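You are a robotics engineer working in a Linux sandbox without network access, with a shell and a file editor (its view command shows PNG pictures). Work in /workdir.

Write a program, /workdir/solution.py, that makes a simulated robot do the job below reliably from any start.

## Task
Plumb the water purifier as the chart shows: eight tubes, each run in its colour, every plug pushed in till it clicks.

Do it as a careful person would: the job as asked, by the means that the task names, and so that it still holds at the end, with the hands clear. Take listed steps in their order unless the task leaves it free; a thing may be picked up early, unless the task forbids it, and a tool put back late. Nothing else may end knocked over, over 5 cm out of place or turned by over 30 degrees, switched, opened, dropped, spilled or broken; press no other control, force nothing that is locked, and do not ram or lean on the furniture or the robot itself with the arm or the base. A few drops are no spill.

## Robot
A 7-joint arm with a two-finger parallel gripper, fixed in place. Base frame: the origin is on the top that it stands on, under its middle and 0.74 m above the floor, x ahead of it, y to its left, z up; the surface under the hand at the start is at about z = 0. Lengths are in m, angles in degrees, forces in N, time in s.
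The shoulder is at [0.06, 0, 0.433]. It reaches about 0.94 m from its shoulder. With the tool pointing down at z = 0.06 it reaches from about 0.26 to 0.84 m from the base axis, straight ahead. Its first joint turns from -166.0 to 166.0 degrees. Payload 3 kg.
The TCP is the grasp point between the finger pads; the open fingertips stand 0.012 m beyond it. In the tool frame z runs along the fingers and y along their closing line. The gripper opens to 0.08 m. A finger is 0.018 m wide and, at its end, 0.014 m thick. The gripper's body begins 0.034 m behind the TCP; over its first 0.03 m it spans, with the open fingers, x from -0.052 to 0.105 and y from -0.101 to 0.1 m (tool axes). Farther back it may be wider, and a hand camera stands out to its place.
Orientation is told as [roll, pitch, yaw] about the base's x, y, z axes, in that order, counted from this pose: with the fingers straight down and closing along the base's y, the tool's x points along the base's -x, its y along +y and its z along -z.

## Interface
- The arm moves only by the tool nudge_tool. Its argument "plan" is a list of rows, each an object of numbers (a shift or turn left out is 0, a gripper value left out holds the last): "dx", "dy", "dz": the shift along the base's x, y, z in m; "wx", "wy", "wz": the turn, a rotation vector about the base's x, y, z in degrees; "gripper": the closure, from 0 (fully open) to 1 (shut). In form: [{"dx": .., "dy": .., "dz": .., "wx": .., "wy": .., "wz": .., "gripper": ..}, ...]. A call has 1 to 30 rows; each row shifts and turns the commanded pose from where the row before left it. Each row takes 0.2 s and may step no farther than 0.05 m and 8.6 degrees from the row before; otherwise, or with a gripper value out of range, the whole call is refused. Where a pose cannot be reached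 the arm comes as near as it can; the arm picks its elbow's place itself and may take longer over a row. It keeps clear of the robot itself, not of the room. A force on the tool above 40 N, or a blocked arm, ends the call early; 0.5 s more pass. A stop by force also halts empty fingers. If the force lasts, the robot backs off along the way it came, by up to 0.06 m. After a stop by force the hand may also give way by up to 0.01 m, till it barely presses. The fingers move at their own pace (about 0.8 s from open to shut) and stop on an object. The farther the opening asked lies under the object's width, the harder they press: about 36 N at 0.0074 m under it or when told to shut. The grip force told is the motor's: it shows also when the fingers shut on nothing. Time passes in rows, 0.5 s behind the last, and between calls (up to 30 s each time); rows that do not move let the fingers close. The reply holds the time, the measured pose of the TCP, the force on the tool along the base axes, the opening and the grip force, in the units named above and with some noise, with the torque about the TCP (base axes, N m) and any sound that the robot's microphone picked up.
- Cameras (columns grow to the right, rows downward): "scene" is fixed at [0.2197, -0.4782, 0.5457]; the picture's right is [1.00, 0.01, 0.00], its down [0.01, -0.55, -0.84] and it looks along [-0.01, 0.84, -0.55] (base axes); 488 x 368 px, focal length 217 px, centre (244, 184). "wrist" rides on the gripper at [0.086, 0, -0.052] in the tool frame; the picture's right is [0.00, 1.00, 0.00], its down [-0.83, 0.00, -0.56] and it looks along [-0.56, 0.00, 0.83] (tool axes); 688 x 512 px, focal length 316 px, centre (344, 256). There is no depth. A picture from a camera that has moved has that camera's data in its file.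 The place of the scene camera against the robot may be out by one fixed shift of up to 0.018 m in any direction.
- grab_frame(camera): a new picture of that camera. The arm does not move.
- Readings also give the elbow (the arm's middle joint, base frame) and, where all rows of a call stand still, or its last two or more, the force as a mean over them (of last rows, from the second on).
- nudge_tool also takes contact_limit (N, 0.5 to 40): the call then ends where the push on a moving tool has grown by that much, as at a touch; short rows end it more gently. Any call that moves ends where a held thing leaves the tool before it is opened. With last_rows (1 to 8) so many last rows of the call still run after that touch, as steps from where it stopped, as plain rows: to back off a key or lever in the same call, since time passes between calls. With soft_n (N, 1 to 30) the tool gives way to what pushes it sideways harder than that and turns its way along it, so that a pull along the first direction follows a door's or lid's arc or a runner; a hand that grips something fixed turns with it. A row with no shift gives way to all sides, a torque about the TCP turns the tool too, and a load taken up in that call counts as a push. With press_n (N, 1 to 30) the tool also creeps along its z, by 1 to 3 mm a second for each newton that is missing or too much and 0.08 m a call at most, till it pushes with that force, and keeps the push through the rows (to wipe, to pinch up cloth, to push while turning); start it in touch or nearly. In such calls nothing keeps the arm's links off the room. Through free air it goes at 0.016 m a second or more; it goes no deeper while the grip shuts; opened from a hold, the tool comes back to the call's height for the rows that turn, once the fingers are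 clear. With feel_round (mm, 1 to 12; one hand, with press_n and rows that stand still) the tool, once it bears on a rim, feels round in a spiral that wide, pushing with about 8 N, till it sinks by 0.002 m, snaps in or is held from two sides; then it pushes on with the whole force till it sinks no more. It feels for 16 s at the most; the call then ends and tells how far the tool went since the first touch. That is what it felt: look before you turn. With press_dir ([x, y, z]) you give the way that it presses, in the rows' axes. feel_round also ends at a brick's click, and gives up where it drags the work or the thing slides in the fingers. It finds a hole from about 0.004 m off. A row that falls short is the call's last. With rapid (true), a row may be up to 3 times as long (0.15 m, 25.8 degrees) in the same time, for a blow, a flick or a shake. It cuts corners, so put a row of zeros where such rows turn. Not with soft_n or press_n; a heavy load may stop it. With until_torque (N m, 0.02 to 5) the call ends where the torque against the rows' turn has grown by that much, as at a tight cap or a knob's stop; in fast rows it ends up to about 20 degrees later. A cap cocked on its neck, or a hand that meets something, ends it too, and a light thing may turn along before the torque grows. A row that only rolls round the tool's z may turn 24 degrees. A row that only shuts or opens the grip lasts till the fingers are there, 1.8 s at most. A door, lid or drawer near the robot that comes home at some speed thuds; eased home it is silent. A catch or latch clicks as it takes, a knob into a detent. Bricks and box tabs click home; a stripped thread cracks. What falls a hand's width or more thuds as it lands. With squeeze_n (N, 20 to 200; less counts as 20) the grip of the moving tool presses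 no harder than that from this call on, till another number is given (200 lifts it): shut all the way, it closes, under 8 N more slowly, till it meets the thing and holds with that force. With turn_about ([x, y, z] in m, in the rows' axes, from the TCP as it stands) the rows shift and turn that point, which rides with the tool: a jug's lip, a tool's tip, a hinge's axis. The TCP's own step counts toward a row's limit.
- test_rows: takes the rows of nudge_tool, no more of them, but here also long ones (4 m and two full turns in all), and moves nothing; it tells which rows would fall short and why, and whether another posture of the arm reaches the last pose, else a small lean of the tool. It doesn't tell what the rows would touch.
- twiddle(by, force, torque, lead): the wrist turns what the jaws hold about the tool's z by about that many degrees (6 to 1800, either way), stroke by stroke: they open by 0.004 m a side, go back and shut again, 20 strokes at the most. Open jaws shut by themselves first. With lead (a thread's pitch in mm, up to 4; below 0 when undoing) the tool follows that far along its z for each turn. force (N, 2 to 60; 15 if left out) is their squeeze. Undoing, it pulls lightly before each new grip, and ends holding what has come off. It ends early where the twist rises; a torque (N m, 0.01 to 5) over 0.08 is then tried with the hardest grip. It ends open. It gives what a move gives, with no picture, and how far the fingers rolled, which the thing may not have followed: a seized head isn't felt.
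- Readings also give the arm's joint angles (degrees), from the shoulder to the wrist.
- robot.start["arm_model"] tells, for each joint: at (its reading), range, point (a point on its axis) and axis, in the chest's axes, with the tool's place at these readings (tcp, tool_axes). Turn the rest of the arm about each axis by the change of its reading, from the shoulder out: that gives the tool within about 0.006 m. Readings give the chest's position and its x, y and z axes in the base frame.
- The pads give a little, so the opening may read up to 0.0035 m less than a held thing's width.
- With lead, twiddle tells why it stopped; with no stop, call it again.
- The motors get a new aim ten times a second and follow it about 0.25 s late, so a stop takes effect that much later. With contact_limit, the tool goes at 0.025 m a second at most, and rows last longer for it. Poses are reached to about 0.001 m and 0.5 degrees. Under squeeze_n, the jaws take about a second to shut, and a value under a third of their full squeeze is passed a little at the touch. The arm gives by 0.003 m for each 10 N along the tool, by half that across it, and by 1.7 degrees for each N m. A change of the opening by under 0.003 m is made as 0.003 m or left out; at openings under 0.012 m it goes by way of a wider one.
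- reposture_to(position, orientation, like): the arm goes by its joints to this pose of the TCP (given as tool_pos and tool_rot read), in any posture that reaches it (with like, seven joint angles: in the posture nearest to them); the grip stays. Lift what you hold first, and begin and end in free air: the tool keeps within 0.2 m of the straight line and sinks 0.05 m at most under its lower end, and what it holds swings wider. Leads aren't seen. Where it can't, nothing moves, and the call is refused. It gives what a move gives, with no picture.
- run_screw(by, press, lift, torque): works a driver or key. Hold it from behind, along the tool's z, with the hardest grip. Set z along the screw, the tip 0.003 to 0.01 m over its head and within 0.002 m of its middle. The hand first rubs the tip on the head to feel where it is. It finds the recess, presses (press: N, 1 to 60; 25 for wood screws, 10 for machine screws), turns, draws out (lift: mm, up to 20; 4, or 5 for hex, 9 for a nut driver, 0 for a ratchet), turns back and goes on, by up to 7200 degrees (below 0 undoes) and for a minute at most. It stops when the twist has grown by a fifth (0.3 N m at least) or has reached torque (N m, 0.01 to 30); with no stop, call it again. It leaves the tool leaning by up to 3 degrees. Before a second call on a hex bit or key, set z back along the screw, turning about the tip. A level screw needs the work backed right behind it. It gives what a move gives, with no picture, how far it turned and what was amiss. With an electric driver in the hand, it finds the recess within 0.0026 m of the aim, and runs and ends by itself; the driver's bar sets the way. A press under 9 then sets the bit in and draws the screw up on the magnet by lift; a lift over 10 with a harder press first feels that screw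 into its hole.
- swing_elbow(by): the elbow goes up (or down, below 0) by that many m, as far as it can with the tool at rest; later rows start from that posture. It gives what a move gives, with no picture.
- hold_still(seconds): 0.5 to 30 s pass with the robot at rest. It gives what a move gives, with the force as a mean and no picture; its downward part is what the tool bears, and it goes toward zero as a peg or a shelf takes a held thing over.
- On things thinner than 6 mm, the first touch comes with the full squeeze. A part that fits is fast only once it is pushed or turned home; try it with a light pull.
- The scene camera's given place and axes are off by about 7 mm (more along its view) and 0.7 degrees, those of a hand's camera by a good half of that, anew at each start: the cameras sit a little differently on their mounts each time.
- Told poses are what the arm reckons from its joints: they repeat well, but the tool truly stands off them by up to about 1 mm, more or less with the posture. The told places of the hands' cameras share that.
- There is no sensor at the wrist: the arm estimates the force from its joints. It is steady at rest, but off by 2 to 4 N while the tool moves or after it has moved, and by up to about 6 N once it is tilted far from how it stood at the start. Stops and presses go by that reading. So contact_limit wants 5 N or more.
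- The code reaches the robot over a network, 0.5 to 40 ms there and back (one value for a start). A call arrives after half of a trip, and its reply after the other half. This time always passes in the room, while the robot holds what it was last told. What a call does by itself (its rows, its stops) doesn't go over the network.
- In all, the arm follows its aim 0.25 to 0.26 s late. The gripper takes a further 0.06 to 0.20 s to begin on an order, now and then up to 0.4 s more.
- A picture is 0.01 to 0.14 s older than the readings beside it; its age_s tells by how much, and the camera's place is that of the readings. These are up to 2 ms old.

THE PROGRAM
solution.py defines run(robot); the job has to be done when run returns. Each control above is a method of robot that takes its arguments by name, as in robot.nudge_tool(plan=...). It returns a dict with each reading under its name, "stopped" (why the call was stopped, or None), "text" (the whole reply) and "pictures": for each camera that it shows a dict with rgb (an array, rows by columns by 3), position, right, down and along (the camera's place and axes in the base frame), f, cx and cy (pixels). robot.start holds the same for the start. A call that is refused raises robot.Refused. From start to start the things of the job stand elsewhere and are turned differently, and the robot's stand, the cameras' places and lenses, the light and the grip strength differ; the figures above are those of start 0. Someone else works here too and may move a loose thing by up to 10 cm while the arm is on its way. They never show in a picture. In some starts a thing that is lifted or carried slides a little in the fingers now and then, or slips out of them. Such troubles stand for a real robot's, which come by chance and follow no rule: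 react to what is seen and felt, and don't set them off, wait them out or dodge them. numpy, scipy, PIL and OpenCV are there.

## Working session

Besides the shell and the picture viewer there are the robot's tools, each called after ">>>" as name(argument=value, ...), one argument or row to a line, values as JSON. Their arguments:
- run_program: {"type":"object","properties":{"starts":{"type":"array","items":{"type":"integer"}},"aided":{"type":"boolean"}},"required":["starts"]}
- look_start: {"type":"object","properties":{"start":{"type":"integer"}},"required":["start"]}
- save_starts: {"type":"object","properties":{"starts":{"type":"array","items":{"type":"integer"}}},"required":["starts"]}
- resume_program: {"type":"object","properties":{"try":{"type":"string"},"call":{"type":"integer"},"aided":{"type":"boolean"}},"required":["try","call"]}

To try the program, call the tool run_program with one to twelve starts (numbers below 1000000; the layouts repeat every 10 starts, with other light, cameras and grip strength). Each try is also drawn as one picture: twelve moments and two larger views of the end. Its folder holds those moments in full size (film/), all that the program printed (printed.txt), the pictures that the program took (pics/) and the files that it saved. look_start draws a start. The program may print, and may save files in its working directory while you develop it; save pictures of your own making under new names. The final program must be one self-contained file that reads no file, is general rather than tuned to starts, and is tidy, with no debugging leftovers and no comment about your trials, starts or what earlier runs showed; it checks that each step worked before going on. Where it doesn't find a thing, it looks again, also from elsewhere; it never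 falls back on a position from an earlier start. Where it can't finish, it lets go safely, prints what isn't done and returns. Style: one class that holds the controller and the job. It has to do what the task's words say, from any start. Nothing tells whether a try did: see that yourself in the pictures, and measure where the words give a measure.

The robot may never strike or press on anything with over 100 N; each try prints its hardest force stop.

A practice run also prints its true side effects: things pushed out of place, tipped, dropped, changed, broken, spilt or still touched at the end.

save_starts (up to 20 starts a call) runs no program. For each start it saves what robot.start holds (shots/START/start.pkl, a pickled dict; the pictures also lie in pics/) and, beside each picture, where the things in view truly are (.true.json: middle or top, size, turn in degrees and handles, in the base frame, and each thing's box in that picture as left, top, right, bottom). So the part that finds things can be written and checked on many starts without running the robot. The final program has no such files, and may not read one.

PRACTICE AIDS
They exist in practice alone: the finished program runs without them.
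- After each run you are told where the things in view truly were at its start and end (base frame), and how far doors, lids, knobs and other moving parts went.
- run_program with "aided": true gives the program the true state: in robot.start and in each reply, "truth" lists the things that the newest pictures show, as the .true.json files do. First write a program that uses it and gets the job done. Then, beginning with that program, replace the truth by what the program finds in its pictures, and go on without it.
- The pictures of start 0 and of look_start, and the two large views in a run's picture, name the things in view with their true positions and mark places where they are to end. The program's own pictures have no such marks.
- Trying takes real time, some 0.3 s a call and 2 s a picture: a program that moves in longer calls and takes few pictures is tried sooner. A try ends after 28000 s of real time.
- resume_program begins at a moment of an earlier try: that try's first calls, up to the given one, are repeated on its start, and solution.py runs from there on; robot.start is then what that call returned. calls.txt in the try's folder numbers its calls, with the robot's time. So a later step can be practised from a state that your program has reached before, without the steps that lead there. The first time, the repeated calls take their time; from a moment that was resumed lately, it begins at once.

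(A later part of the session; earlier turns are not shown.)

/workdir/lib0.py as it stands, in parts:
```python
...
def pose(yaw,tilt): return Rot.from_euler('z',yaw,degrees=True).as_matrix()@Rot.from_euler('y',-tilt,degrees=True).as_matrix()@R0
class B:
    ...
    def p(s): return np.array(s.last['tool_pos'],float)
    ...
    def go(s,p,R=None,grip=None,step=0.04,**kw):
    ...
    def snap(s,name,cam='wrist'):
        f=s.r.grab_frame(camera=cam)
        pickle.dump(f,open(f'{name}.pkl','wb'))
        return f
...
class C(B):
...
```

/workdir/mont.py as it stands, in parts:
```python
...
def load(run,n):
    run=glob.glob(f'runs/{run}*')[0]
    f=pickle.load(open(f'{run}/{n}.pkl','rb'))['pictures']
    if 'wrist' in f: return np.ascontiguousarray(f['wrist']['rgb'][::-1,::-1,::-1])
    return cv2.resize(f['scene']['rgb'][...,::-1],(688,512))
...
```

View /workdir/v/a.png

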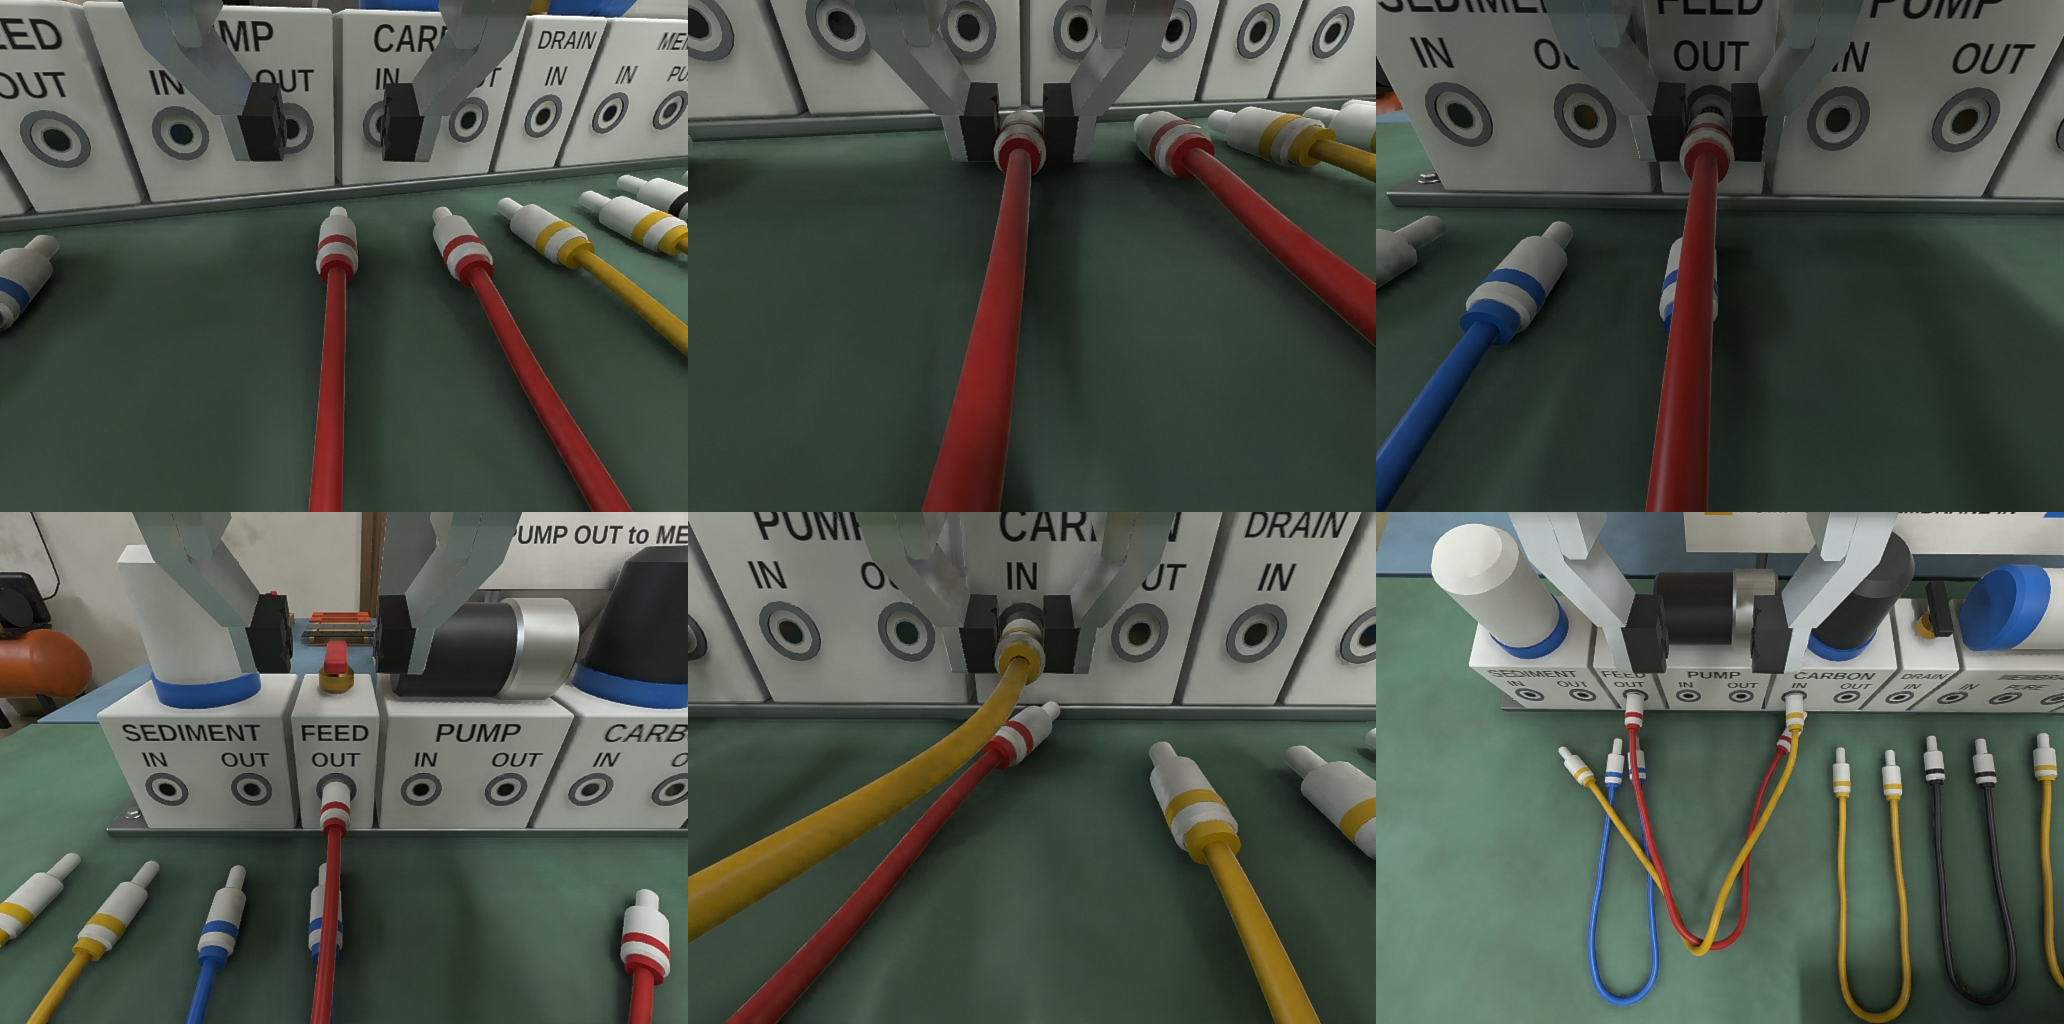

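```bash
cd /workdir && ls runs/011_start9/pics | head; cat runs/011_start9/pics/$(ls runs/011_start9/pics | grep json | tail -1); python3 - <<E
import pickle,numpy as np
for i in range(10):
    s=pickle.load(open(f'/workdir/shots/{i}/start.pkl','rb'))
    print(i,s['chest position'],s['chest axes'],s['arm_model']['point'][1],s['arm_model']['range'] if i==0 else '')
print(s.keys()); print(s['text']); print(s['arm_model'])
E
grep -n "refused" runs/013*/printed.txt | head -5; cat runs/013*/printed.txt | head -30
```

```text
097_wrist.json
097_wrist.png
099_wrist.json
099_wrist.png
102_wrist.json
102_wrist.png
109_scene.json
109_scene.png
111_scene.json
111_scene.png
{"position": [0.2232, -0.6268, 0.7083], "right": [0.9902, -0.1399, 0.0], "down": [-0.0623, -0.4409, -0.8954], "along": [0.1253, 0.8866, -0.4453], "f": 191.2, "cx": 244.0, "cy": 184.0, "age_s": 0.059}0 [0.0001, -0.0, 0.4331] [[1.0, 0.0004, 0.0], [-0.0004, 1.0, 0.0], [0.0, 0.0, 1.0]] [0.06, 0.0, 0.0] [[-164.0, 164.0], [-99.0, 99.0], [-164.0, 164.0], [6.0, 174.0], [-164.0, 164.0], [-33.0, 179.0], [-209.0, 119.0]]
1 [-0.0001, 0.0001, 0.4329] [[1.0, 0.0, 0.0], [0.0, 1.0, 0.0], [0.0, 0.0, 1.0]] [0.06, 0.0, 0.0] 
2 [0.0, -0.0, 0.4331] [[1.0, 0.0004, 0.0], [-0.0004, 1.0, 0.0], [0.0, 0.0, 1.0]] [0.06, 0.0, 0.0] 
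3 [-0.0001, -0.0002, 0.4331] [[1.0, 0.0004, 0.0], [-0.0004, 1.0, 0.0], [0.0, 0.0, 1.0]] [0.06, 0.0, 0.0] 
4 [0.0001, -0.0001, 0.4329] [[1.0, 0.0004, 0.0], [-0.0004, 1.0, 0.0], [0.0, 0.0, 1.0]] [0.06, 0.0, 0.0] 
5 [0.0001, -0.0, 0.433] [[1.0, -0.0002, 0.0], [0.0002, 1.0, 0.0], [0.0, 0.0, 1.0]] [0.06, 0.0, 0.0] 
6 [-0.0001, 0.0, 0.4329] [[1.0, 0.0004, 0.0], [-0.0004, 1.0, 0.0], [0.0, 0.0, 1.0]] [0.06, 0.0, 0.0] 
7 [-0.0001, 0.0002, 0.433] [[1.0, 0.0004, 0.0], [-0.0004, 1.0, 0.0], [0.0, 0.0, 1.0]] [0.06, 0.0, 0.0] 
8 [-0.0, -0.0, 0.433] [[1.0, 0.0004, 0.0], [-0.0004, 1.0, 0.0], [0.0, 0.0, 1.0]] [0.06, 0.0, 0.0] 
9 [0.0001, 0.0001, 0.433] [[1.0, 0.0, 0.0], [0.0, 1.0, 0.0], [0.0, 0.0, 1.0]] [0.06, 0.0, 0.0] 
dict_keys(['stopped', 'text', 't', 'tool_pos', 'tool_rot', 'force', 'wrist_torque', 'grip_width', 'finger_force', 'joint angles', 'elbow', 'chest position', 'chest axes', 'pictures', 'arm_model'])
t: 0.0
tool_pos: [0.3469, 0.311, 0.3381]
tool_rot: [-0.1, 0.0, 0.1]
force: [0.0, 0.0, 0.0]
wrist_torque: [0.0, 0.0, 0.0]
grip_width: 0.08
finger_force: 0.0
joint angles: [45.6, -13.5, 1.8, 148.7, 0.5, 44.9, 46.8]
elbow: [0.062, 0.0061, 0.7599]
chest position: [0.0001, 0.0001, 0.433]
chest axes: [[1.0, 0.0, 0.0], [0.0, 1.0, 0.0], [0.0, 0.0, 1.0]]
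{'at': [45.55, -13.55, 1.78, 148.73, 0.53, 44.87, 46.85], 'range': [[-164.0, 164.0], [-99.0, 99.0], [-164.0, 164.0], [6.0, 174.0], [-164.0, 164.0], [-33.0, 179.0], [-209.0, 119.0]], 'point': [[0.06, 0.0, 0.0], [0.06, 0.0, 0.0], [0.0082, -0.0528, 0.3072], [0.0625, 0.0062, 0.3266], [0.2869, 0.247, 0.1123], [0.2869, 0.247, 0.1123], [0.347, 0.3111, 0.0052]], 'axis': [[0.0, 0.0, 1.0], [-0.7139, 0.7003, 0.0], [-0.164, -0.1672, 0.9722], [-0.7347, 0.6783, -0.0073], [0.4818, 0.5143, -0.7095], [-0.7303, 0.6831, -0.0008], [-0.0001, -0.0013, -1.0]], 'slides': [False, False, False, False, False, False, False], 'tcp': [0.347, 0.311, -0.0948], 'tool_axes': [[-1.0, -0.0011, 0.0001], [-0.0011, 1.0, -0.0013], [-0.0001, -0.0013, -1.0]]}
3:refused a 40 [0.33, 0.3, 0.25] [147.  38. -92. 151.  57.  47.   8.] it found no way there; nothing moved
4:refused a 55 [0.33, 0.3, 0.25] [146.  58. -92. 149.  71.  64.   0.] it found no way there; nothing moved
5:refused a 65 [0.33, 0.3, 0.25] [145.  66. -92. 149.  75.  71.  -1.] it found no way there; nothing moved
6:refused a 75 [0.33, 0.3, 0.25] [145.  64. -92. 149.  74.  69.  -1.] it found no way there; nothing moved
7:refused b 75 [0.33, 0.25, 0.15] [151.  74. -66. 157. 109.  44.  -8.] it found no way there; nothing moved
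 1.3 [346.8 311.1 338.1] [0.0, 0.0, 0.0] [0.0, 0.0, 0.0] 0.0135 []
a 20 [150.  23. -96. 153.  41.  37.  19.] [150.0, 24.2, -95.6, 152.9, 41.9, 37.5, 18.4] 5.1
refused a 40 [0.33, 0.3, 0.25] [147.  38. -92. 151.  57.  47.   8.] it found no way there; nothing moved
refused a 55 [0.33, 0.3, 0.25] [146.  58. -92. 149.  71.  64.   0.] it found no way there; nothing moved
refused a 65 [0.33, 0.3, 0.25] [145.  66. -92. 149.  75.  71.  -1.] it found no way there; nothing moved
refused a 75 [0.33, 0.3, 0.25] [145.  64. -92. 149.  74.  69.  -1.] it found no way there; nothing moved
refused b 75 [0.33, 0.25, 0.15] [151.  74. -66. 157. 109.  44.  -8.] it found no way there; nothing moved
refused b 65 [0.33, 0.25, 0.15] [145.  64. -64. 156. 108.  34. -12.] it found no way there; nothing moved
refused b 55 [0.33, 0.25, 0.15] [144.  63. -64. 156. 107.  33. -13.] it found no way there; nothing moved
b 40 [128.  42. -54. 153. 107.  12. -24.] [126.4, 40.9, -52.9, 152.3, 108.1, 10.1, -25.9] 8.3
refused c 75 [0.35, 0.23, 0.06] [144.  86. -49. 147. 131.  38. -14.] it found no way there; nothing moved
refused c 65 [0.35, 0.23, 0.06] [135.  76. -48. 145. 133.  29. -25.] it found no way there; nothing moved
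c 55 [123.  66. -45. 142. 138.  20. -41.] [123.5, 66.1, -45.1, 142.3, 137.8, 19.3, -40.7] 10.0
c 45 [116.  61. -43. 140. 145.  14. -54.] [117.2, 61.3, -43.0, 140.4, 143.4, 14.8, -51.9] 11.1
port 1 55 [126.  72. -53. 124.  91.  32.   9.] [123.2, 68.3, -50.2, 124.2, 88.6, 27.7, 9.1] 13.4
1 [(18, 0, np.float64(374.5)), (18, 6, np.float64(378.1)), (18, 12, np.float64(385.8)), (14, 12, np.float64(380.7)), (22, 6, np.float64(383.5))]
port 2 55 [126.  69. -51. 130.  98.  29.   0.] [122.8, 65.4, -48.7, 130.2, 96.5, 25.4, -1.3] 37.0
2 [(18, 0, np.float64(381.4)), (18, 6, np.float64(386.0)), (18, 12, np.float64(381.3)), (14, 12, np.float64(377.7)), (22, 6, np.float64(386.9))]
port 4 55 [128.  69. -51. 141. 115.  32. -18.] [125.2, 66.3, -49.8, 140.7, 114.6, 29.6, -20.1] 62.2
4 [(18, 0, np.float64(374.5)), (18, 6, np.float64(374.4)), (18, 12, np.float64(374.3)), (14, 12, np.float64(370.9)), (22, 6, np.float64(378.9))]
port 5 55 [121.  63. -48. 145. 123.  29. -32.] [120.9, 63.0, -47.7, 144.7, 122.9, 27.8, -32.6] 82.8
5 [(18, 0, np.float64(374.0)), (18, 6, np.float64(373.3)), (18, 12, np.float64(371.9)), (14, 12, np.float64(368.3)), (22, 6, np.float64(376.5))]
port 6 55 [121.  65. -49. 150. 130.  33. -41.] [119.3, 63.3, -48.2, 149.3, 129.6, 31.7, -42.1] 102.2
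6 [(18, 0, np.float64(374.6)), (18, 6, np.float64(378.7)), (18, 12, np.float64(385.2)), (14, 12, np.float64(379.5)), (22, 6, np.float64(382.6))]
port 7 55 [117.  65. -48. 153. 136.  36. -51.] [115.8, 63.8, -48.1, 153.3, 136.5, 35.7, -52.6] 125.5
7 [(18, 0, np.float64(381.2)), (18, 6, np.float64(381.4)), (18, 12, np.float64(377.2)), (14, 12, np.float64(370.7)), (22, 6, np.float64(386.8))]
port 8 55 [109.  63. -48. 156. 141.  38. -64.] [107.8, 61.9, -47.7, 156.1, 140.8, 38.0, -64.9] 148.7
8 [(18, 0, np.float64(372.8)), (18, 6, np.float64(372.6)), (18, 12, np.float64(372.1)), (14, 12, np.float64(369.1)), (22, 6, np.float64(376.1))]
port 9 55 [ 99.  61. -48. 158. 143.  41. -76.] [98.5, 60.7, -47.8, 158.3, 143.5, 41.3, -77.1] 168.3
9 [(18, 0, np.float64(372.7)), (18, 6, np.float64(372.0)), (18, 12, np.float64(372.6)), (14, 12, np.float64(368.6)), (22, 6, np.float64(376.9))]
```

```bash
cd /workdir && mkdir -p old && cp solution.py old/exp13.py && cat lib0.py > solution.py && cat >> solution.py <<'E'
def run(robot):
    b=C(robot)
    az=np.degrees(np.arctan2(b.p[1],b.p[0]))
    def at(a,r=0.33,z=0.28): return [r*np.cos(np.radians(a)),r*np.sin(np.radians(a)),z]
    b.go(at(az,0.33,b.p[2]))
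    order=[35,0,-35] if az>0 else [-35,0,35]
    for a in order:
        for m in np.linspace(az,a,3)[1:]:
            b.go(at(m),pose(m,5))
        az=a
        print(b.last['joint angles'],b.last['tool_pos'],b.last['tool_rot'])
        b.snap(f'o{a}')
E
```

```text
(no output)
```

>>> run_program(
  starts=[0,1,2,3,4,5,6,7,8,9],
)

```text
start 0: the program ran to its end; ended at 8 s after 10 calls; force stops 0; side effects: none; picture: runs/014_start0/film.png
truly, at the start (base frame, m): red tube middle [0.541, 0.308, 0.004]; stem plug middle [0.6, 0.201, 0.008], turned -163.0 degrees; stem plug middle [0.554, 0.187, 0.008], turned -163.0 degrees; yellow tube middle [0.618, 0.4, 0.004]; stem plug middle [0.726, 0.342, 0.008], turned -129.0 degrees; stem plug middle [0.696, 0.305, 0.008], turned -129.0 degrees; yellow tube middle [0.499, 0.189, 0.004]; stem plug middle [0.581, 0.098, 0.008], turned -149.0 degrees; stem plug middle [0.54, 0.073, 0.008], turned -149.0 degrees; yellow tube middle [0.371, 0.117, 0.007]; stem plug middle [0.413, 0.004, 0.008], turned -171.0 degrees; stem plug middle [0.364, -0.007, 0.007], turned -173.0 degrees; black tube middle [0.392, 0.144, 0.005]; stem plug middle [0.486, 0.065, 0.007], turned -140.0 degrees; stem plug middle [0.457, 0.042, 0.008], turned -136.0 degrees; blue tube middle [0.688, 0.357, 0.012]
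truly, at the end (base frame, m): red tube middle [0.541, 0.308, 0.004]; stem plug middle [0.6, 0.201, 0.008], turned -163.0 degrees; stem plug middle [0.554, 0.187, 0.008], turned -163.0 degrees; yellow tube middle [0.618, 0.4, 0.004]; stem plug middle [0.726, 0.342, 0.008], turned -129.0 degrees; stem plug middle [0.696, 0.305, 0.008], turned -129.0 degrees; yellow tube middle [0.499, 0.189, 0.004]; stem plug middle [0.581, 0.098, 0.008], turned -149.0 degrees; stem plug middle [0.54, 0.073, 0.008], turned -149.0 degrees; yellow tube middle [0.371, 0.117, 0.007]; stem plug middle [0.413, 0.004, 0.008], turned -171.0 degrees; stem plug middle [0.364, -0.007, 0.007], turned -173.0 degrees; black tube middle [0.392, 0.144, 0.005]; stem plug middle [0.486, 0.065, 0.007], turned -140.0 degrees; stem plug middle [0.457, 0.042, 0.008], turned -136.0 degrees; blue tube middle [0.688, 0.357, 0.012]
[89.0, -54.6, -60.4, 173.7, -61.1, 54.8, 48.5] [0.2629, 0.1996, 0.2817] [-0.2, -4.7, 36.5]
[89.0, -54.6, -60.4, 173.7, -61.1, 54.8, 48.5] [0.2629, 0.1995, 0.2817] [-0.2, -4.7, 36.5]
[89.0, -54.6, -60.4, 173.7, -61.1, 54.8, 48.5] [0.2629, 0.1995, 0.2817] [-0.2, -4.7, 36.5]

start 1: the program ran to its end; ended at 7 s after 10 calls; force stops 0; side effects: none; picture: runs/014_start1/film.png
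truly, at the start (base frame, m): red tube middle [0.232, 0.42, 0.004]; stem plug middle [0.33, 0.487, 0.008], turned -67.0 degrees; stem plug middle [0.344, 0.466, 0.008], turned -59.0 degrees; yellow tube middle [0.199, 0.514, 0.011]; stem plug middle [0.221, 0.629, 0.008], turned 176.0 degrees; stem plug middle [0.263, 0.614, 0.016], turned 141.0 degrees; yellow tube middle [0.183, 0.346, 0.006]; stem plug middle [0.286, 0.405, 0.008], turned 124.0 degrees; stem plug middle [0.3, 0.324, 0.01], turned 76.0 degrees; yellow tube middle [0.133, 0.214, 0.004]; stem plug middle [0.248, 0.253, 0.008], turned -82.0 degrees; stem plug middle [0.255, 0.211, 0.008], turned -82.0 degrees; black tube middle [0.195, 0.268, 0.005]; stem plug middle [0.317, 0.289, 0.008], turned -96.0 degrees; stem plug middle [0.312, 0.241, 0.008], turned -95.0 degrees; blue tube middle [0.165, 0.589, 0.006]
truly, at the end (base frame, m): red tube middle [0.232, 0.42, 0.004]; stem plug middle [0.33, 0.487, 0.008], turned -67.0 degrees; stem plug middle [0.344, 0.466, 0.008], turned -59.0 degrees; yellow tube middle [0.199, 0.514, 0.011]; stem plug middle [0.221, 0.629, 0.008], turned 176.0 degrees; stem plug middle [0.263, 0.614, 0.016], turned 141.0 degrees; yellow tube middle [0.183, 0.346, 0.006]; stem plug middle [0.286, 0.405, 0.008], turned 124.0 degrees; stem plug middle [0.3, 0.324, 0.01], turned 76.0 degrees; yellow tube middle [0.133, 0.214, 0.004]; stem plug middle [0.248, 0.253, 0.008], turned -82.0 degrees; stem plug middle [0.255, 0.211, 0.008], turned -82.0 degrees; black tube middle [0.195, 0.268, 0.005]; stem plug middle [0.317, 0.289, 0.008], turned -96.0 degrees; stem plug middle [0.312, 0.241, 0.008], turned -95.0 degrees; blue tube middle [0.165, 0.589, 0.006]
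[91.6, -54.0, -60.9, 173.7, -61.4, 53.7, 47.9] [0.2544, 0.2094, 0.2799] [0.2, -4.9, 39.6]
[91.6, -54.0, -60.8, 173.7, -61.3, 53.7, 47.9] [0.2542, 0.2096, 0.28] [0.1, -4.9, 39.6]
[91.6, -54.0, -60.8, 173.7, -61.3, 53.7, 47.9] [0.2542, 0.2096, 0.28] [0.1, -4.9, 39.6]

start 2: the program ran to its end; ended at 7 s after 10 calls; force stops 0; side effects: none; picture: runs/014_start2/film.png
truly, at the start (base frame, m): red tube middle [0.59, 0.333, 0.004]; stem plug middle [0.657, 0.23, 0.008], turned -159.0 degrees; stem plug middle [0.612, 0.213, 0.008], turned -158.0 degrees; yellow tube middle [0.568, 0.471, 0.004]; stem plug middle [0.652, 0.386, 0.014], turned -145.0 degrees; stem plug middle [0.639, 0.373, 0.008], turned -135.0 degrees; yellow tube middle [0.463, 0.295, 0.006]; stem plug middle [0.571, 0.251, 0.011], turned 75.0 degrees; stem plug middle [0.557, 0.222, 0.008], turned 47.0 degrees; yellow tube middle [0.324, 0.2, 0.004]; stem plug middle [0.354, 0.081, 0.008], turned -155.0 degrees; black tube middle [0.449, 0.2, 0.004]; stem plug middle [0.526, 0.104, 0.008], turned -154.0 degrees; stem plug middle [0.483, 0.082, 0.008], turned -151.0 degrees; blue tube middle [0.663, 0.428, 0.004]; stem plug middle [0.733, 0.327, 0.008], turned -157.0 degrees
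truly, at the end (base frame, m): red tube middle [0.59, 0.333, 0.004]; stem plug middle [0.657, 0.23, 0.008], turned -159.0 degrees; stem plug middle [0.612, 0.213, 0.008], turned -158.0 degrees; yellow tube middle [0.568, 0.471, 0.004]; stem plug middle [0.652, 0.386, 0.014], turned -145.0 degrees; stem plug middle [0.639, 0.373, 0.008], turned -135.0 degrees; yellow tube middle [0.463, 0.295, 0.006]; stem plug middle [0.571, 0.251, 0.011], turned 75.0 degrees; stem plug middle [0.557, 0.222, 0.008], turned 47.0 degrees; yellow tube middle [0.324, 0.2, 0.004]; stem plug middle [0.397, 0.102, 0.008], turned -155.0 degrees; stem plug middle [0.354, 0.081, 0.008], turned -155.0 degrees; black tube middle [0.449, 0.2, 0.004]; stem plug middle [0.526, 0.104, 0.008], turned -154.0 degrees; stem plug middle [0.483, 0.082, 0.008], turned -151.0 degrees; blue tube middle [0.663, 0.428, 0.004]
[70.9, -66.7, -60.7, 173.9, -61.8, 67.1, 47.7] [0.3084, 0.1134, 0.3008] [-0.1, -4.1, 18.7]
[70.9, -66.7, -60.7, 173.9, -61.8, 67.1, 47.7] [0.3085, 0.1134, 0.3008] [-0.1, -4.1, 18.7]
[70.9, -66.7, -60.7, 173.9, -61.8, 67.1, 47.7] [0.3085, 0.1134, 0.3008] [-0.1, -4.1, 18.7]

start 3: the program ran to its end; ended at 7 s after 10 calls; force stops 0; side effects: none; picture: runs/014_start3/film.png
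truly, at the start (base frame, m): red tube middle [0.419, 0.211, 0.004]; stem plug middle [0.527, 0.153, 0.008], turned -129.0 degrees; stem plug middle [0.497, 0.116, 0.008], turned -129.0 degrees; yellow tube middle [0.567, 0.271, 0.009]; stem plug middle [0.688, 0.269, 0.007], turned -97.0 degrees; stem plug middle [0.686, 0.254, 0.008], turned -90.0 degrees; yellow tube middle [0.409, 0.114, 0.004]; stem plug middle [0.507, 0.041, 0.008], turned -138.0 degrees; stem plug middle [0.472, 0.009, 0.008], turned -138.0 degrees; yellow tube middle [0.272, -0.01, 0.004]; stem plug middle [0.362, -0.094, 0.008], turned -144.0 degrees; stem plug middle [0.323, -0.122, 0.008], turned -144.0 degrees; black tube middle [0.339, 0.034, 0.004]; stem plug middle [0.446, -0.025, 0.008], turned -130.0 degrees; stem plug middle [0.415, -0.062, 0.008], turned -130.0 degrees; blue tube middle [0.557, 0.287, 0.009]
truly, at the end (base frame, m): red tube middle [0.419, 0.211, 0.004]; stem plug middle [0.527, 0.153, 0.008], turned -129.0 degrees; stem plug middle [0.497, 0.116, 0.008], turned -129.0 degrees; yellow tube middle [0.567, 0.271, 0.009]; stem plug middle [0.688, 0.269, 0.007], turned -97.0 degrees; stem plug middle [0.686, 0.254, 0.008], turned -90.0 degrees; yellow tube middle [0.409, 0.114, 0.004]; stem plug middle [0.507, 0.041, 0.008], turned -138.0 degrees; stem plug middle [0.472, 0.009, 0.008], turned -138.0 degrees; yellow tube middle [0.272, -0.01, 0.004]; stem plug middle [0.362, -0.094, 0.008], turned -144.0 degrees; stem plug middle [0.323, -0.122, 0.008], turned -144.0 degrees; black tube middle [0.339, 0.034, 0.004]; stem plug middle [0.446, -0.025, 0.008], turned -130.0 degrees; stem plug middle [0.415, -0.062, 0.008], turned -130.0 degrees; blue tube middle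 [0.557, 0.287, 0.009]
[82.7, -59.5, -60.8, 173.8, -61.5, 59.7, 49.6] [0.2829, 0.1703, 0.2891] [0.1, -4.4, 28.7]
[82.7, -59.5, -60.8, 173.7, -61.5, 59.7, 49.6] [0.2829, 0.1703, 0.2892] [0.1, -4.4, 28.7]
[82.7, -59.5, -60.8, 173.7, -61.5, 59.7, 49.6] [0.2829, 0.1703, 0.2892] [0.1, -4.4, 28.7]

start 4: the program ran to its end; ended at 7 s after 10 calls; force stops 0; side effects: none; picture: runs/014_start4/film.png
truly, at the start (base frame, m): red tube middle [0.52, 0.312, 0.005]; stem plug middle [0.591, 0.213, 0.008], turned -155.0 degrees; stem plug middle [0.557, 0.198, 0.014], turned -151.0 degrees; yellow tube middle [0.583, 0.403, 0.004]; stem plug middle [0.703, 0.377, 0.008], turned -113.0 degrees; stem plug middle [0.684, 0.333, 0.008], turned -113.0 degrees; yellow tube middle [0.442, 0.206, 0.006]; stem plug middle [0.511, 0.112, 0.008], turned -155.0 degrees; stem plug middle [0.501, 0.098, 0.007], turned -142.0 degrees; yellow tube middle [0.348, 0.173, 0.004]; stem plug middle [0.425, 0.078, 0.008], turned -152.0 degrees; stem plug middle [0.383, 0.055, 0.008], turned -152.0 degrees; black tube middle [0.425, 0.104, 0.005]; stem plug middle [0.526, 0.031, 0.008], turned -144.0 degrees; stem plug middle [0.487, 0.003, 0.008], turned -144.0 degrees; blue tube middle [0.514, 0.211, 0.006]
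truly, at the end (base frame, m): red tube middle [0.52, 0.312, 0.005]; stem plug middle [0.591, 0.213, 0.008], turned -155.0 degrees; stem plug middle [0.557, 0.198, 0.014], turned -151.0 degrees; yellow tube middle [0.583, 0.403, 0.004]; stem plug middle [0.703, 0.377, 0.008], turned -113.0 degrees; stem plug middle [0.684, 0.333, 0.008], turned -113.0 degrees; yellow tube middle [0.442, 0.206, 0.006]; stem plug middle [0.511, 0.112, 0.008], turned -155.0 degrees; stem plug middle [0.501, 0.098, 0.007], turned -142.0 degrees; yellow tube middle [0.348, 0.173, 0.004]; stem plug middle [0.425, 0.078, 0.008], turned -152.0 degrees; stem plug middle [0.383, 0.055, 0.008], turned -152.0 degrees; black tube middle [0.425, 0.104, 0.005]; stem plug middle [0.526, 0.031, 0.008], turned -144.0 degrees; stem plug middle [0.487, 0.003, 0.008], turned -144.0 degrees; blue tube middle [0.514, 0.211, 0.006]
[91.2, -53.7, -60.5, 173.6, -60.8, 53.8, 47.7] [0.2556, 0.2084, 0.2805] [0.1, -4.7, 39.1]
[91.2, -53.6, -60.5, 173.6, -60.8, 53.7, 47.7] [0.2557, 0.2083, 0.2803] [0.0, -4.7, 39.1]
[91.2, -53.6, -60.5, 173.6, -60.8, 53.7, 47.7] [0.2557, 0.2083, 0.2803] [0.0, -4.7, 39.1]

start 5: the program ran to its end; ended at 8 s after 10 calls; force stops 0; side effects: none; picture: runs/014_start5/film.png
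truly, at the start (base frame, m): red tube middle [0.257, -0.044, 0.004]; stem plug middle [0.356, 0.027, 0.008], turned -66.0 degrees; stem plug middle [0.369, -0.002, 0.008], turned -57.0 degrees; yellow tube middle [0.205, 0.084, 0.004]; stem plug middle [0.248, 0.199, 0.008], turned -32.0 degrees; stem plug middle [0.289, 0.173, 0.008], turned -32.0 degrees; yellow tube middle [0.345, -0.022, 0.005]; stem plug middle [0.455, 0.033, 0.007], turned -75.0 degrees; stem plug middle [0.467, -0.014, 0.007], turned -74.0 degrees; yellow tube middle [0.445, -0.241, 0.004]; stem plug middle [0.533, -0.155, 0.008], turned -57.0 degrees; stem plug middle [0.559, -0.196, 0.008], turned -57.0 degrees; black tube middle [0.503, -0.178, 0.01]; stem plug middle [0.53, -0.06, 0.008], turned -29.0 degrees; stem plug middle [0.572, -0.083, 0.008], turned -28.0 degrees; blue tube middle [0.307, 0.004, 0.012]
truly, at the end (base frame, m): red tube middle [0.257, -0.044, 0.004]; stem plug middle [0.356, 0.027, 0.008], turned -66.0 degrees; stem plug middle [0.369, -0.002, 0.008], turned -57.0 degrees; yellow tube middle [0.205, 0.084, 0.004]; stem plug middle [0.248, 0.199, 0.008], turned -32.0 degrees; stem plug middle [0.289, 0.173, 0.008], turned -32.0 degrees; yellow tube middle [0.345, -0.022, 0.005]; stem plug middle [0.455, 0.033, 0.007], turned -75.0 degrees; stem plug middle [0.467, -0.014, 0.007], turned -74.0 degrees; yellow tube middle [0.445, -0.241, 0.004]; stem plug middle [0.533, -0.155, 0.008], turned -57.0 degrees; stem plug middle [0.559, -0.196, 0.008], turned -57.0 degrees; black tube middle [0.503, -0.178, 0.01]; stem plug middle [0.53, -0.06, 0.008], turned -29.0 degrees; stem plug middle [0.572, -0.083, 0.008], turned -28.0 degrees; blue tube middle [0.307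, 0.004, 0.012]
[-89.5, -60.5, 65.1, 173.7, 66.3, 60.1, -50.2] [0.2698, -0.1887, 0.2795] [-0.1, -4.9, -35.0]
[-69.2, -98.7, 78.3, 173.9, 83.6, 97.1, -52.8] [0.3243, -0.0556, 0.2807] [0.3, -5.1, -9.7]
[-66.2, -98.5, 77.9, 173.8, 82.6, 97.3, -52.7] [0.3251, -0.0409, 0.2815] [0.2, -4.4, -6.8]

start 6: the program ran to its end; ended at 8 s after 10 calls; force stops 0; side effects: none; picture: runs/014_start6/film.png
truly, at the start (base frame, m): red tube middle [0.483, 0.146, 0.005]; stem plug middle [0.596, 0.091, 0.007], turned -125.0 degrees; stem plug middle [0.563, 0.061, 0.007], turned -123.0 degrees; yellow tube middle [0.623, 0.329, 0.004]; stem plug middle [0.712, 0.245, 0.008], turned -144.0 degrees; stem plug middle [0.673, 0.217, 0.008], turned -144.0 degrees; yellow tube middle [0.352, 0.036, 0.006]; stem plug middle [0.465, 0.023, 0.012], turned 93.0 degrees; stem plug middle [0.466, -0.001, 0.01], turned 63.0 degrees; yellow tube middle [0.38, -0.145, 0.083]; stem plug middle [0.326, -0.069, 0.014], turned 40.0 degrees; stem plug middle [0.306, -0.083, 0.015], turned 63.0 degrees; black tube middle [0.297, -0.033, 0.007]; stem plug middle [0.414, -0.052, 0.008], turned 87.0 degrees; stem plug middle [0.404, -0.083, 0.01], turned 58.0 degrees; blue tube middle [0.456, 0.233, 0.004]
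truly, at the end (base frame, m): red tube middle [0.483, 0.146, 0.005]; stem plug middle [0.596, 0.091, 0.007], turned -125.0 degrees; stem plug middle [0.563, 0.061, 0.007], turned -123.0 degrees; yellow tube middle [0.623, 0.329, 0.004]; stem plug middle [0.712, 0.245, 0.008], turned -144.0 degrees; stem plug middle [0.673, 0.217, 0.008], turned -144.0 degrees; yellow tube middle [0.352, 0.036, 0.006]; stem plug middle [0.465, 0.023, 0.012], turned 93.0 degrees; stem plug middle [0.466, -0.001, 0.01], turned 63.0 degrees; yellow tube middle [0.38, -0.145, 0.083]; stem plug middle [0.326, -0.069, 0.014], turned 40.0 degrees; stem plug middle [0.306, -0.083, 0.015], turned 63.0 degrees; black tube middle [0.297, -0.033, 0.007]; stem plug middle [0.414, -0.052, 0.008], turned 87.0 degrees; stem plug middle [0.404, -0.083, 0.01], turned 58.0 degrees; blue tube middle [0.456, 0.233, 0.004]
[-93.8, -67.7, 69.3, 172.8, 70.8, 67.4, -53.4] [0.2705, -0.1898, 0.2801] [0.0, -4.9, -34.7]
[-56.7, -98.5, 78.9, 174.0, 83.8, 96.2, -50.5] [0.3306, -0.0003, 0.2797] [-0.1, -5.2, 0.3]
[-50.5, -98.6, 78.5, 173.8, 83.1, 96.8, -49.4] [0.3274, 0.0308, 0.2803] [0.1, -4.6, 5.6]

start 7: the program ran to its end; ended at 7 s after 10 calls; force stops 0; side effects: none; picture: runs/014_start7/film.png
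truly, at the start (base frame, m): red tube middle [0.494, 0.268, 0.004]; stem plug middle [0.6, 0.204, 0.008], turned -132.0 degrees; stem plug middle [0.566, 0.17, 0.008], turned -132.0 degrees; yellow tube middle [0.675, 0.353, 0.004]; stem plug middle [0.792, 0.317, 0.008], turned -118.0 degrees; stem plug middle [0.769, 0.275, 0.008], turned -118.0 degrees; yellow tube middle [0.486, 0.155, 0.004]; stem plug middle [0.59, 0.09, 0.008], turned -133.0 degrees; stem plug middle [0.558, 0.055, 0.008], turned -133.0 degrees; yellow tube middle [0.304, 0.058, 0.006]; stem plug middle [0.391, -0.023, 0.008], turned -144.0 degrees; stem plug middle [0.372, -0.044, 0.008], turned -136.0 degrees; black tube middle [0.363, 0.093, 0.007]; stem plug middle [0.484, 0.067, 0.007], turned -112.0 degrees; stem plug middle [0.464, 0.029, 0.007], turned -110.0 degrees; blue tube middle [0.557, 0.324, 0.004]
truly, at the end (base frame, m): red tube middle [0.494, 0.268, 0.004]; stem plug middle [0.6, 0.204, 0.008], turned -132.0 degrees; stem plug middle [0.566, 0.17, 0.008], turned -132.0 degrees; yellow tube middle [0.675, 0.353, 0.004]; yellow tube middle [0.486, 0.155, 0.004]; stem plug middle [0.59, 0.09, 0.008], turned -133.0 degrees; stem plug middle [0.558, 0.055, 0.008], turned -133.0 degrees; yellow tube middle [0.304, 0.058, 0.006]; stem plug middle [0.391, -0.023, 0.008], turned -144.0 degrees; stem plug middle [0.372, -0.044, 0.008], turned -136.0 degrees; black tube middle [0.363, 0.093, 0.007]; stem plug middle [0.484, 0.067, 0.007], turned -112.0 degrees; stem plug middle [0.464, 0.029, 0.007], turned -110.0 degrees; blue tube middle [0.557, 0.324, 0.004]; stem plug middle [0.665, 0.269, 0.008], turned -129.0 degrees; stem plug middle [0.637, 0.23, 0.008], turned -128.0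 degrees
[90.7, -53.8, -60.6, 173.8, -61.4, 53.7, 47.9] [0.2577, 0.2065, 0.2799] [-0.1, -4.9, 38.8]
[90.7, -53.7, -60.5, 173.8, -61.3, 53.7, 48.0] [0.2575, 0.2067, 0.28] [-0.2, -4.9, 38.8]
[90.7, -53.7, -60.5, 173.8, -61.3, 53.7, 48.0] [0.2576, 0.2067, 0.28] [-0.2, -4.9, 38.8]

start 8: the program ran to its end; ended at 7 s after 10 calls; force stops 0; side effects: none; picture: runs/014_start8/film.png
truly, at the start (base frame, m): red tube middle [0.526, 0.355, 0.004]; stem plug middle [0.621, 0.276, 0.008], turned -140.0 degrees; stem plug middle [0.584, 0.248, 0.008], turned -141.0 degrees; yellow tube middle [0.538, 0.488, 0.004]; stem plug middle [0.65, 0.425, 0.008], turned -135.0 degrees; stem plug middle [0.569, 0.362, 0.008], turned -152.0 degrees; yellow tube middle [0.486, 0.263, 0.004]; stem plug middle [0.585, 0.191, 0.008], turned -137.0 degrees; stem plug middle [0.55, 0.158, 0.008], turned -137.0 degrees; yellow tube middle [0.347, 0.084, 0.004]; stem plug middle [0.445, 0.013, 0.008], turned -138.0 degrees; stem plug middle [0.413, -0.022, 0.008], turned -138.0 degrees; black tube middle [0.322, 0.174, 0.006]; stem plug middle [0.441, 0.147, 0.007], turned -115.0 degrees; stem plug middle [0.422, 0.102, 0.008], turned -115.0 degrees; blue tube middle [0.625, 0.435, 0.011]
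truly, at the end (base frame, m): red tube middle [0.526, 0.355, 0.004]; stem plug middle [0.621, 0.276, 0.008], turned -140.0 degrees; stem plug middle [0.584, 0.248, 0.008], turned -141.0 degrees; yellow tube middle [0.538, 0.488, 0.004]; stem plug middle [0.65, 0.425, 0.008], turned -135.0 degrees; stem plug middle [0.569, 0.362, 0.008], turned -152.0 degrees; yellow tube middle [0.486, 0.263, 0.004]; stem plug middle [0.585, 0.191, 0.008], turned -137.0 degrees; stem plug middle [0.55, 0.158, 0.008], turned -137.0 degrees; yellow tube middle [0.347, 0.084, 0.004]; stem plug middle [0.445, 0.013, 0.008], turned -138.0 degrees; stem plug middle [0.413, -0.022, 0.008], turned -138.0 degrees; black tube middle [0.322, 0.174, 0.006]; stem plug middle [0.441, 0.147, 0.007], turned -115.0 degrees; stem plug middle [0.422, 0.102, 0.008], turned -115.0 degrees; blue tube middle [0.625, 0.435, 0.011]
[91.2, -53.5, -60.6, 173.6, -61.0, 53.6, 48.0] [0.256, 0.208, 0.2798] [0.0, -4.7, 39.0]
[91.2, -53.4, -60.5, 173.6, -60.9, 53.6, 48.0] [0.2559, 0.208, 0.2797] [-0.1, -4.7, 39.0]
[91.2, -53.4, -60.5, 173.6, -60.9, 53.6, 48.0] [0.2559, 0.208, 0.2797] [-0.1, -4.7, 39.0]

start 9: the program ran to its end; ended at 7 s after 10 calls; force stops 0; side effects: none; picture: runs/014_start9/film.png
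truly, at the start (base frame, m): red tube middle [0.227, 0.272, 0.004]; stem plug middle [0.349, 0.267, 0.008], turned -104.0 degrees; stem plug middle [0.338, 0.22, 0.008], turned -104.0 degrees; yellow tube middle [0.235, 0.516, 0.004]; stem plug middle [0.357, 0.526, 0.008], turned -97.0 degrees; stem plug middle [0.352, 0.478, 0.008], turned -97.0 degrees; yellow tube middle [0.218, 0.162, 0.004]; stem plug middle [0.339, 0.18, 0.008], turned -93.0 degrees; stem plug middle [0.337, 0.132, 0.008], turned -93.0 degrees; yellow tube middle [0.233, -0.023, 0.004]; stem plug middle [0.355, -0.019, 0.008], turned -100.0 degrees; stem plug middle [0.347, -0.066, 0.008], turned -100.0 degrees; black tube middle [0.23, 0.072, 0.004]; stem plug middle [0.352, 0.09, 0.008], turned -93.0 degrees; stem plug middle [0.349, 0.042, 0.008], turned -93.0 degrees; blue tube middle [0.229, 0.398, 0.004]
truly, at the end (base frame, m): red tube middle [0.227, 0.272, 0.004]; stem plug middle [0.349, 0.267, 0.008], turned -104.0 degrees; stem plug middle [0.338, 0.22, 0.008], turned -104.0 degrees; yellow tube middle [0.235, 0.516, 0.004]; stem plug middle [0.357, 0.526, 0.008], turned -97.0 degrees; stem plug middle [0.352, 0.478, 0.008], turned -97.0 degrees; yellow tube middle [0.218, 0.162, 0.004]; stem plug middle [0.339, 0.18, 0.008], turned -93.0 degrees; stem plug middle [0.337, 0.132, 0.008], turned -93.0 degrees; yellow tube middle [0.233, -0.023, 0.004]; stem plug middle [0.355, -0.019, 0.008], turned -100.0 degrees; stem plug middle [0.347, -0.066, 0.008], turned -100.0 degrees; black tube middle [0.23, 0.072, 0.004]; stem plug middle [0.352, 0.09, 0.008], turned -93.0 degrees; stem plug middle [0.349, 0.042, 0.008], turned -93.0 degrees; blue tube middle [0.229, 0.398,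 0.004]
[89.7, -53.5, -60.4, 173.6, -61.0, 53.7, 47.8] [0.2617, 0.2028, 0.2803] [-0.2, -4.8, 37.7]
[89.6, -53.5, -60.4, 173.6, -61.0, 53.7, 47.8] [0.2616, 0.2027, 0.2802] [-0.2, -4.8, 37.7]
[89.6, -53.5, -60.4, 173.6, -61.0, 53.7, 47.8] [0.2616, 0.2027, 0.2802] [-0.2, -4.8, 37.7]
```

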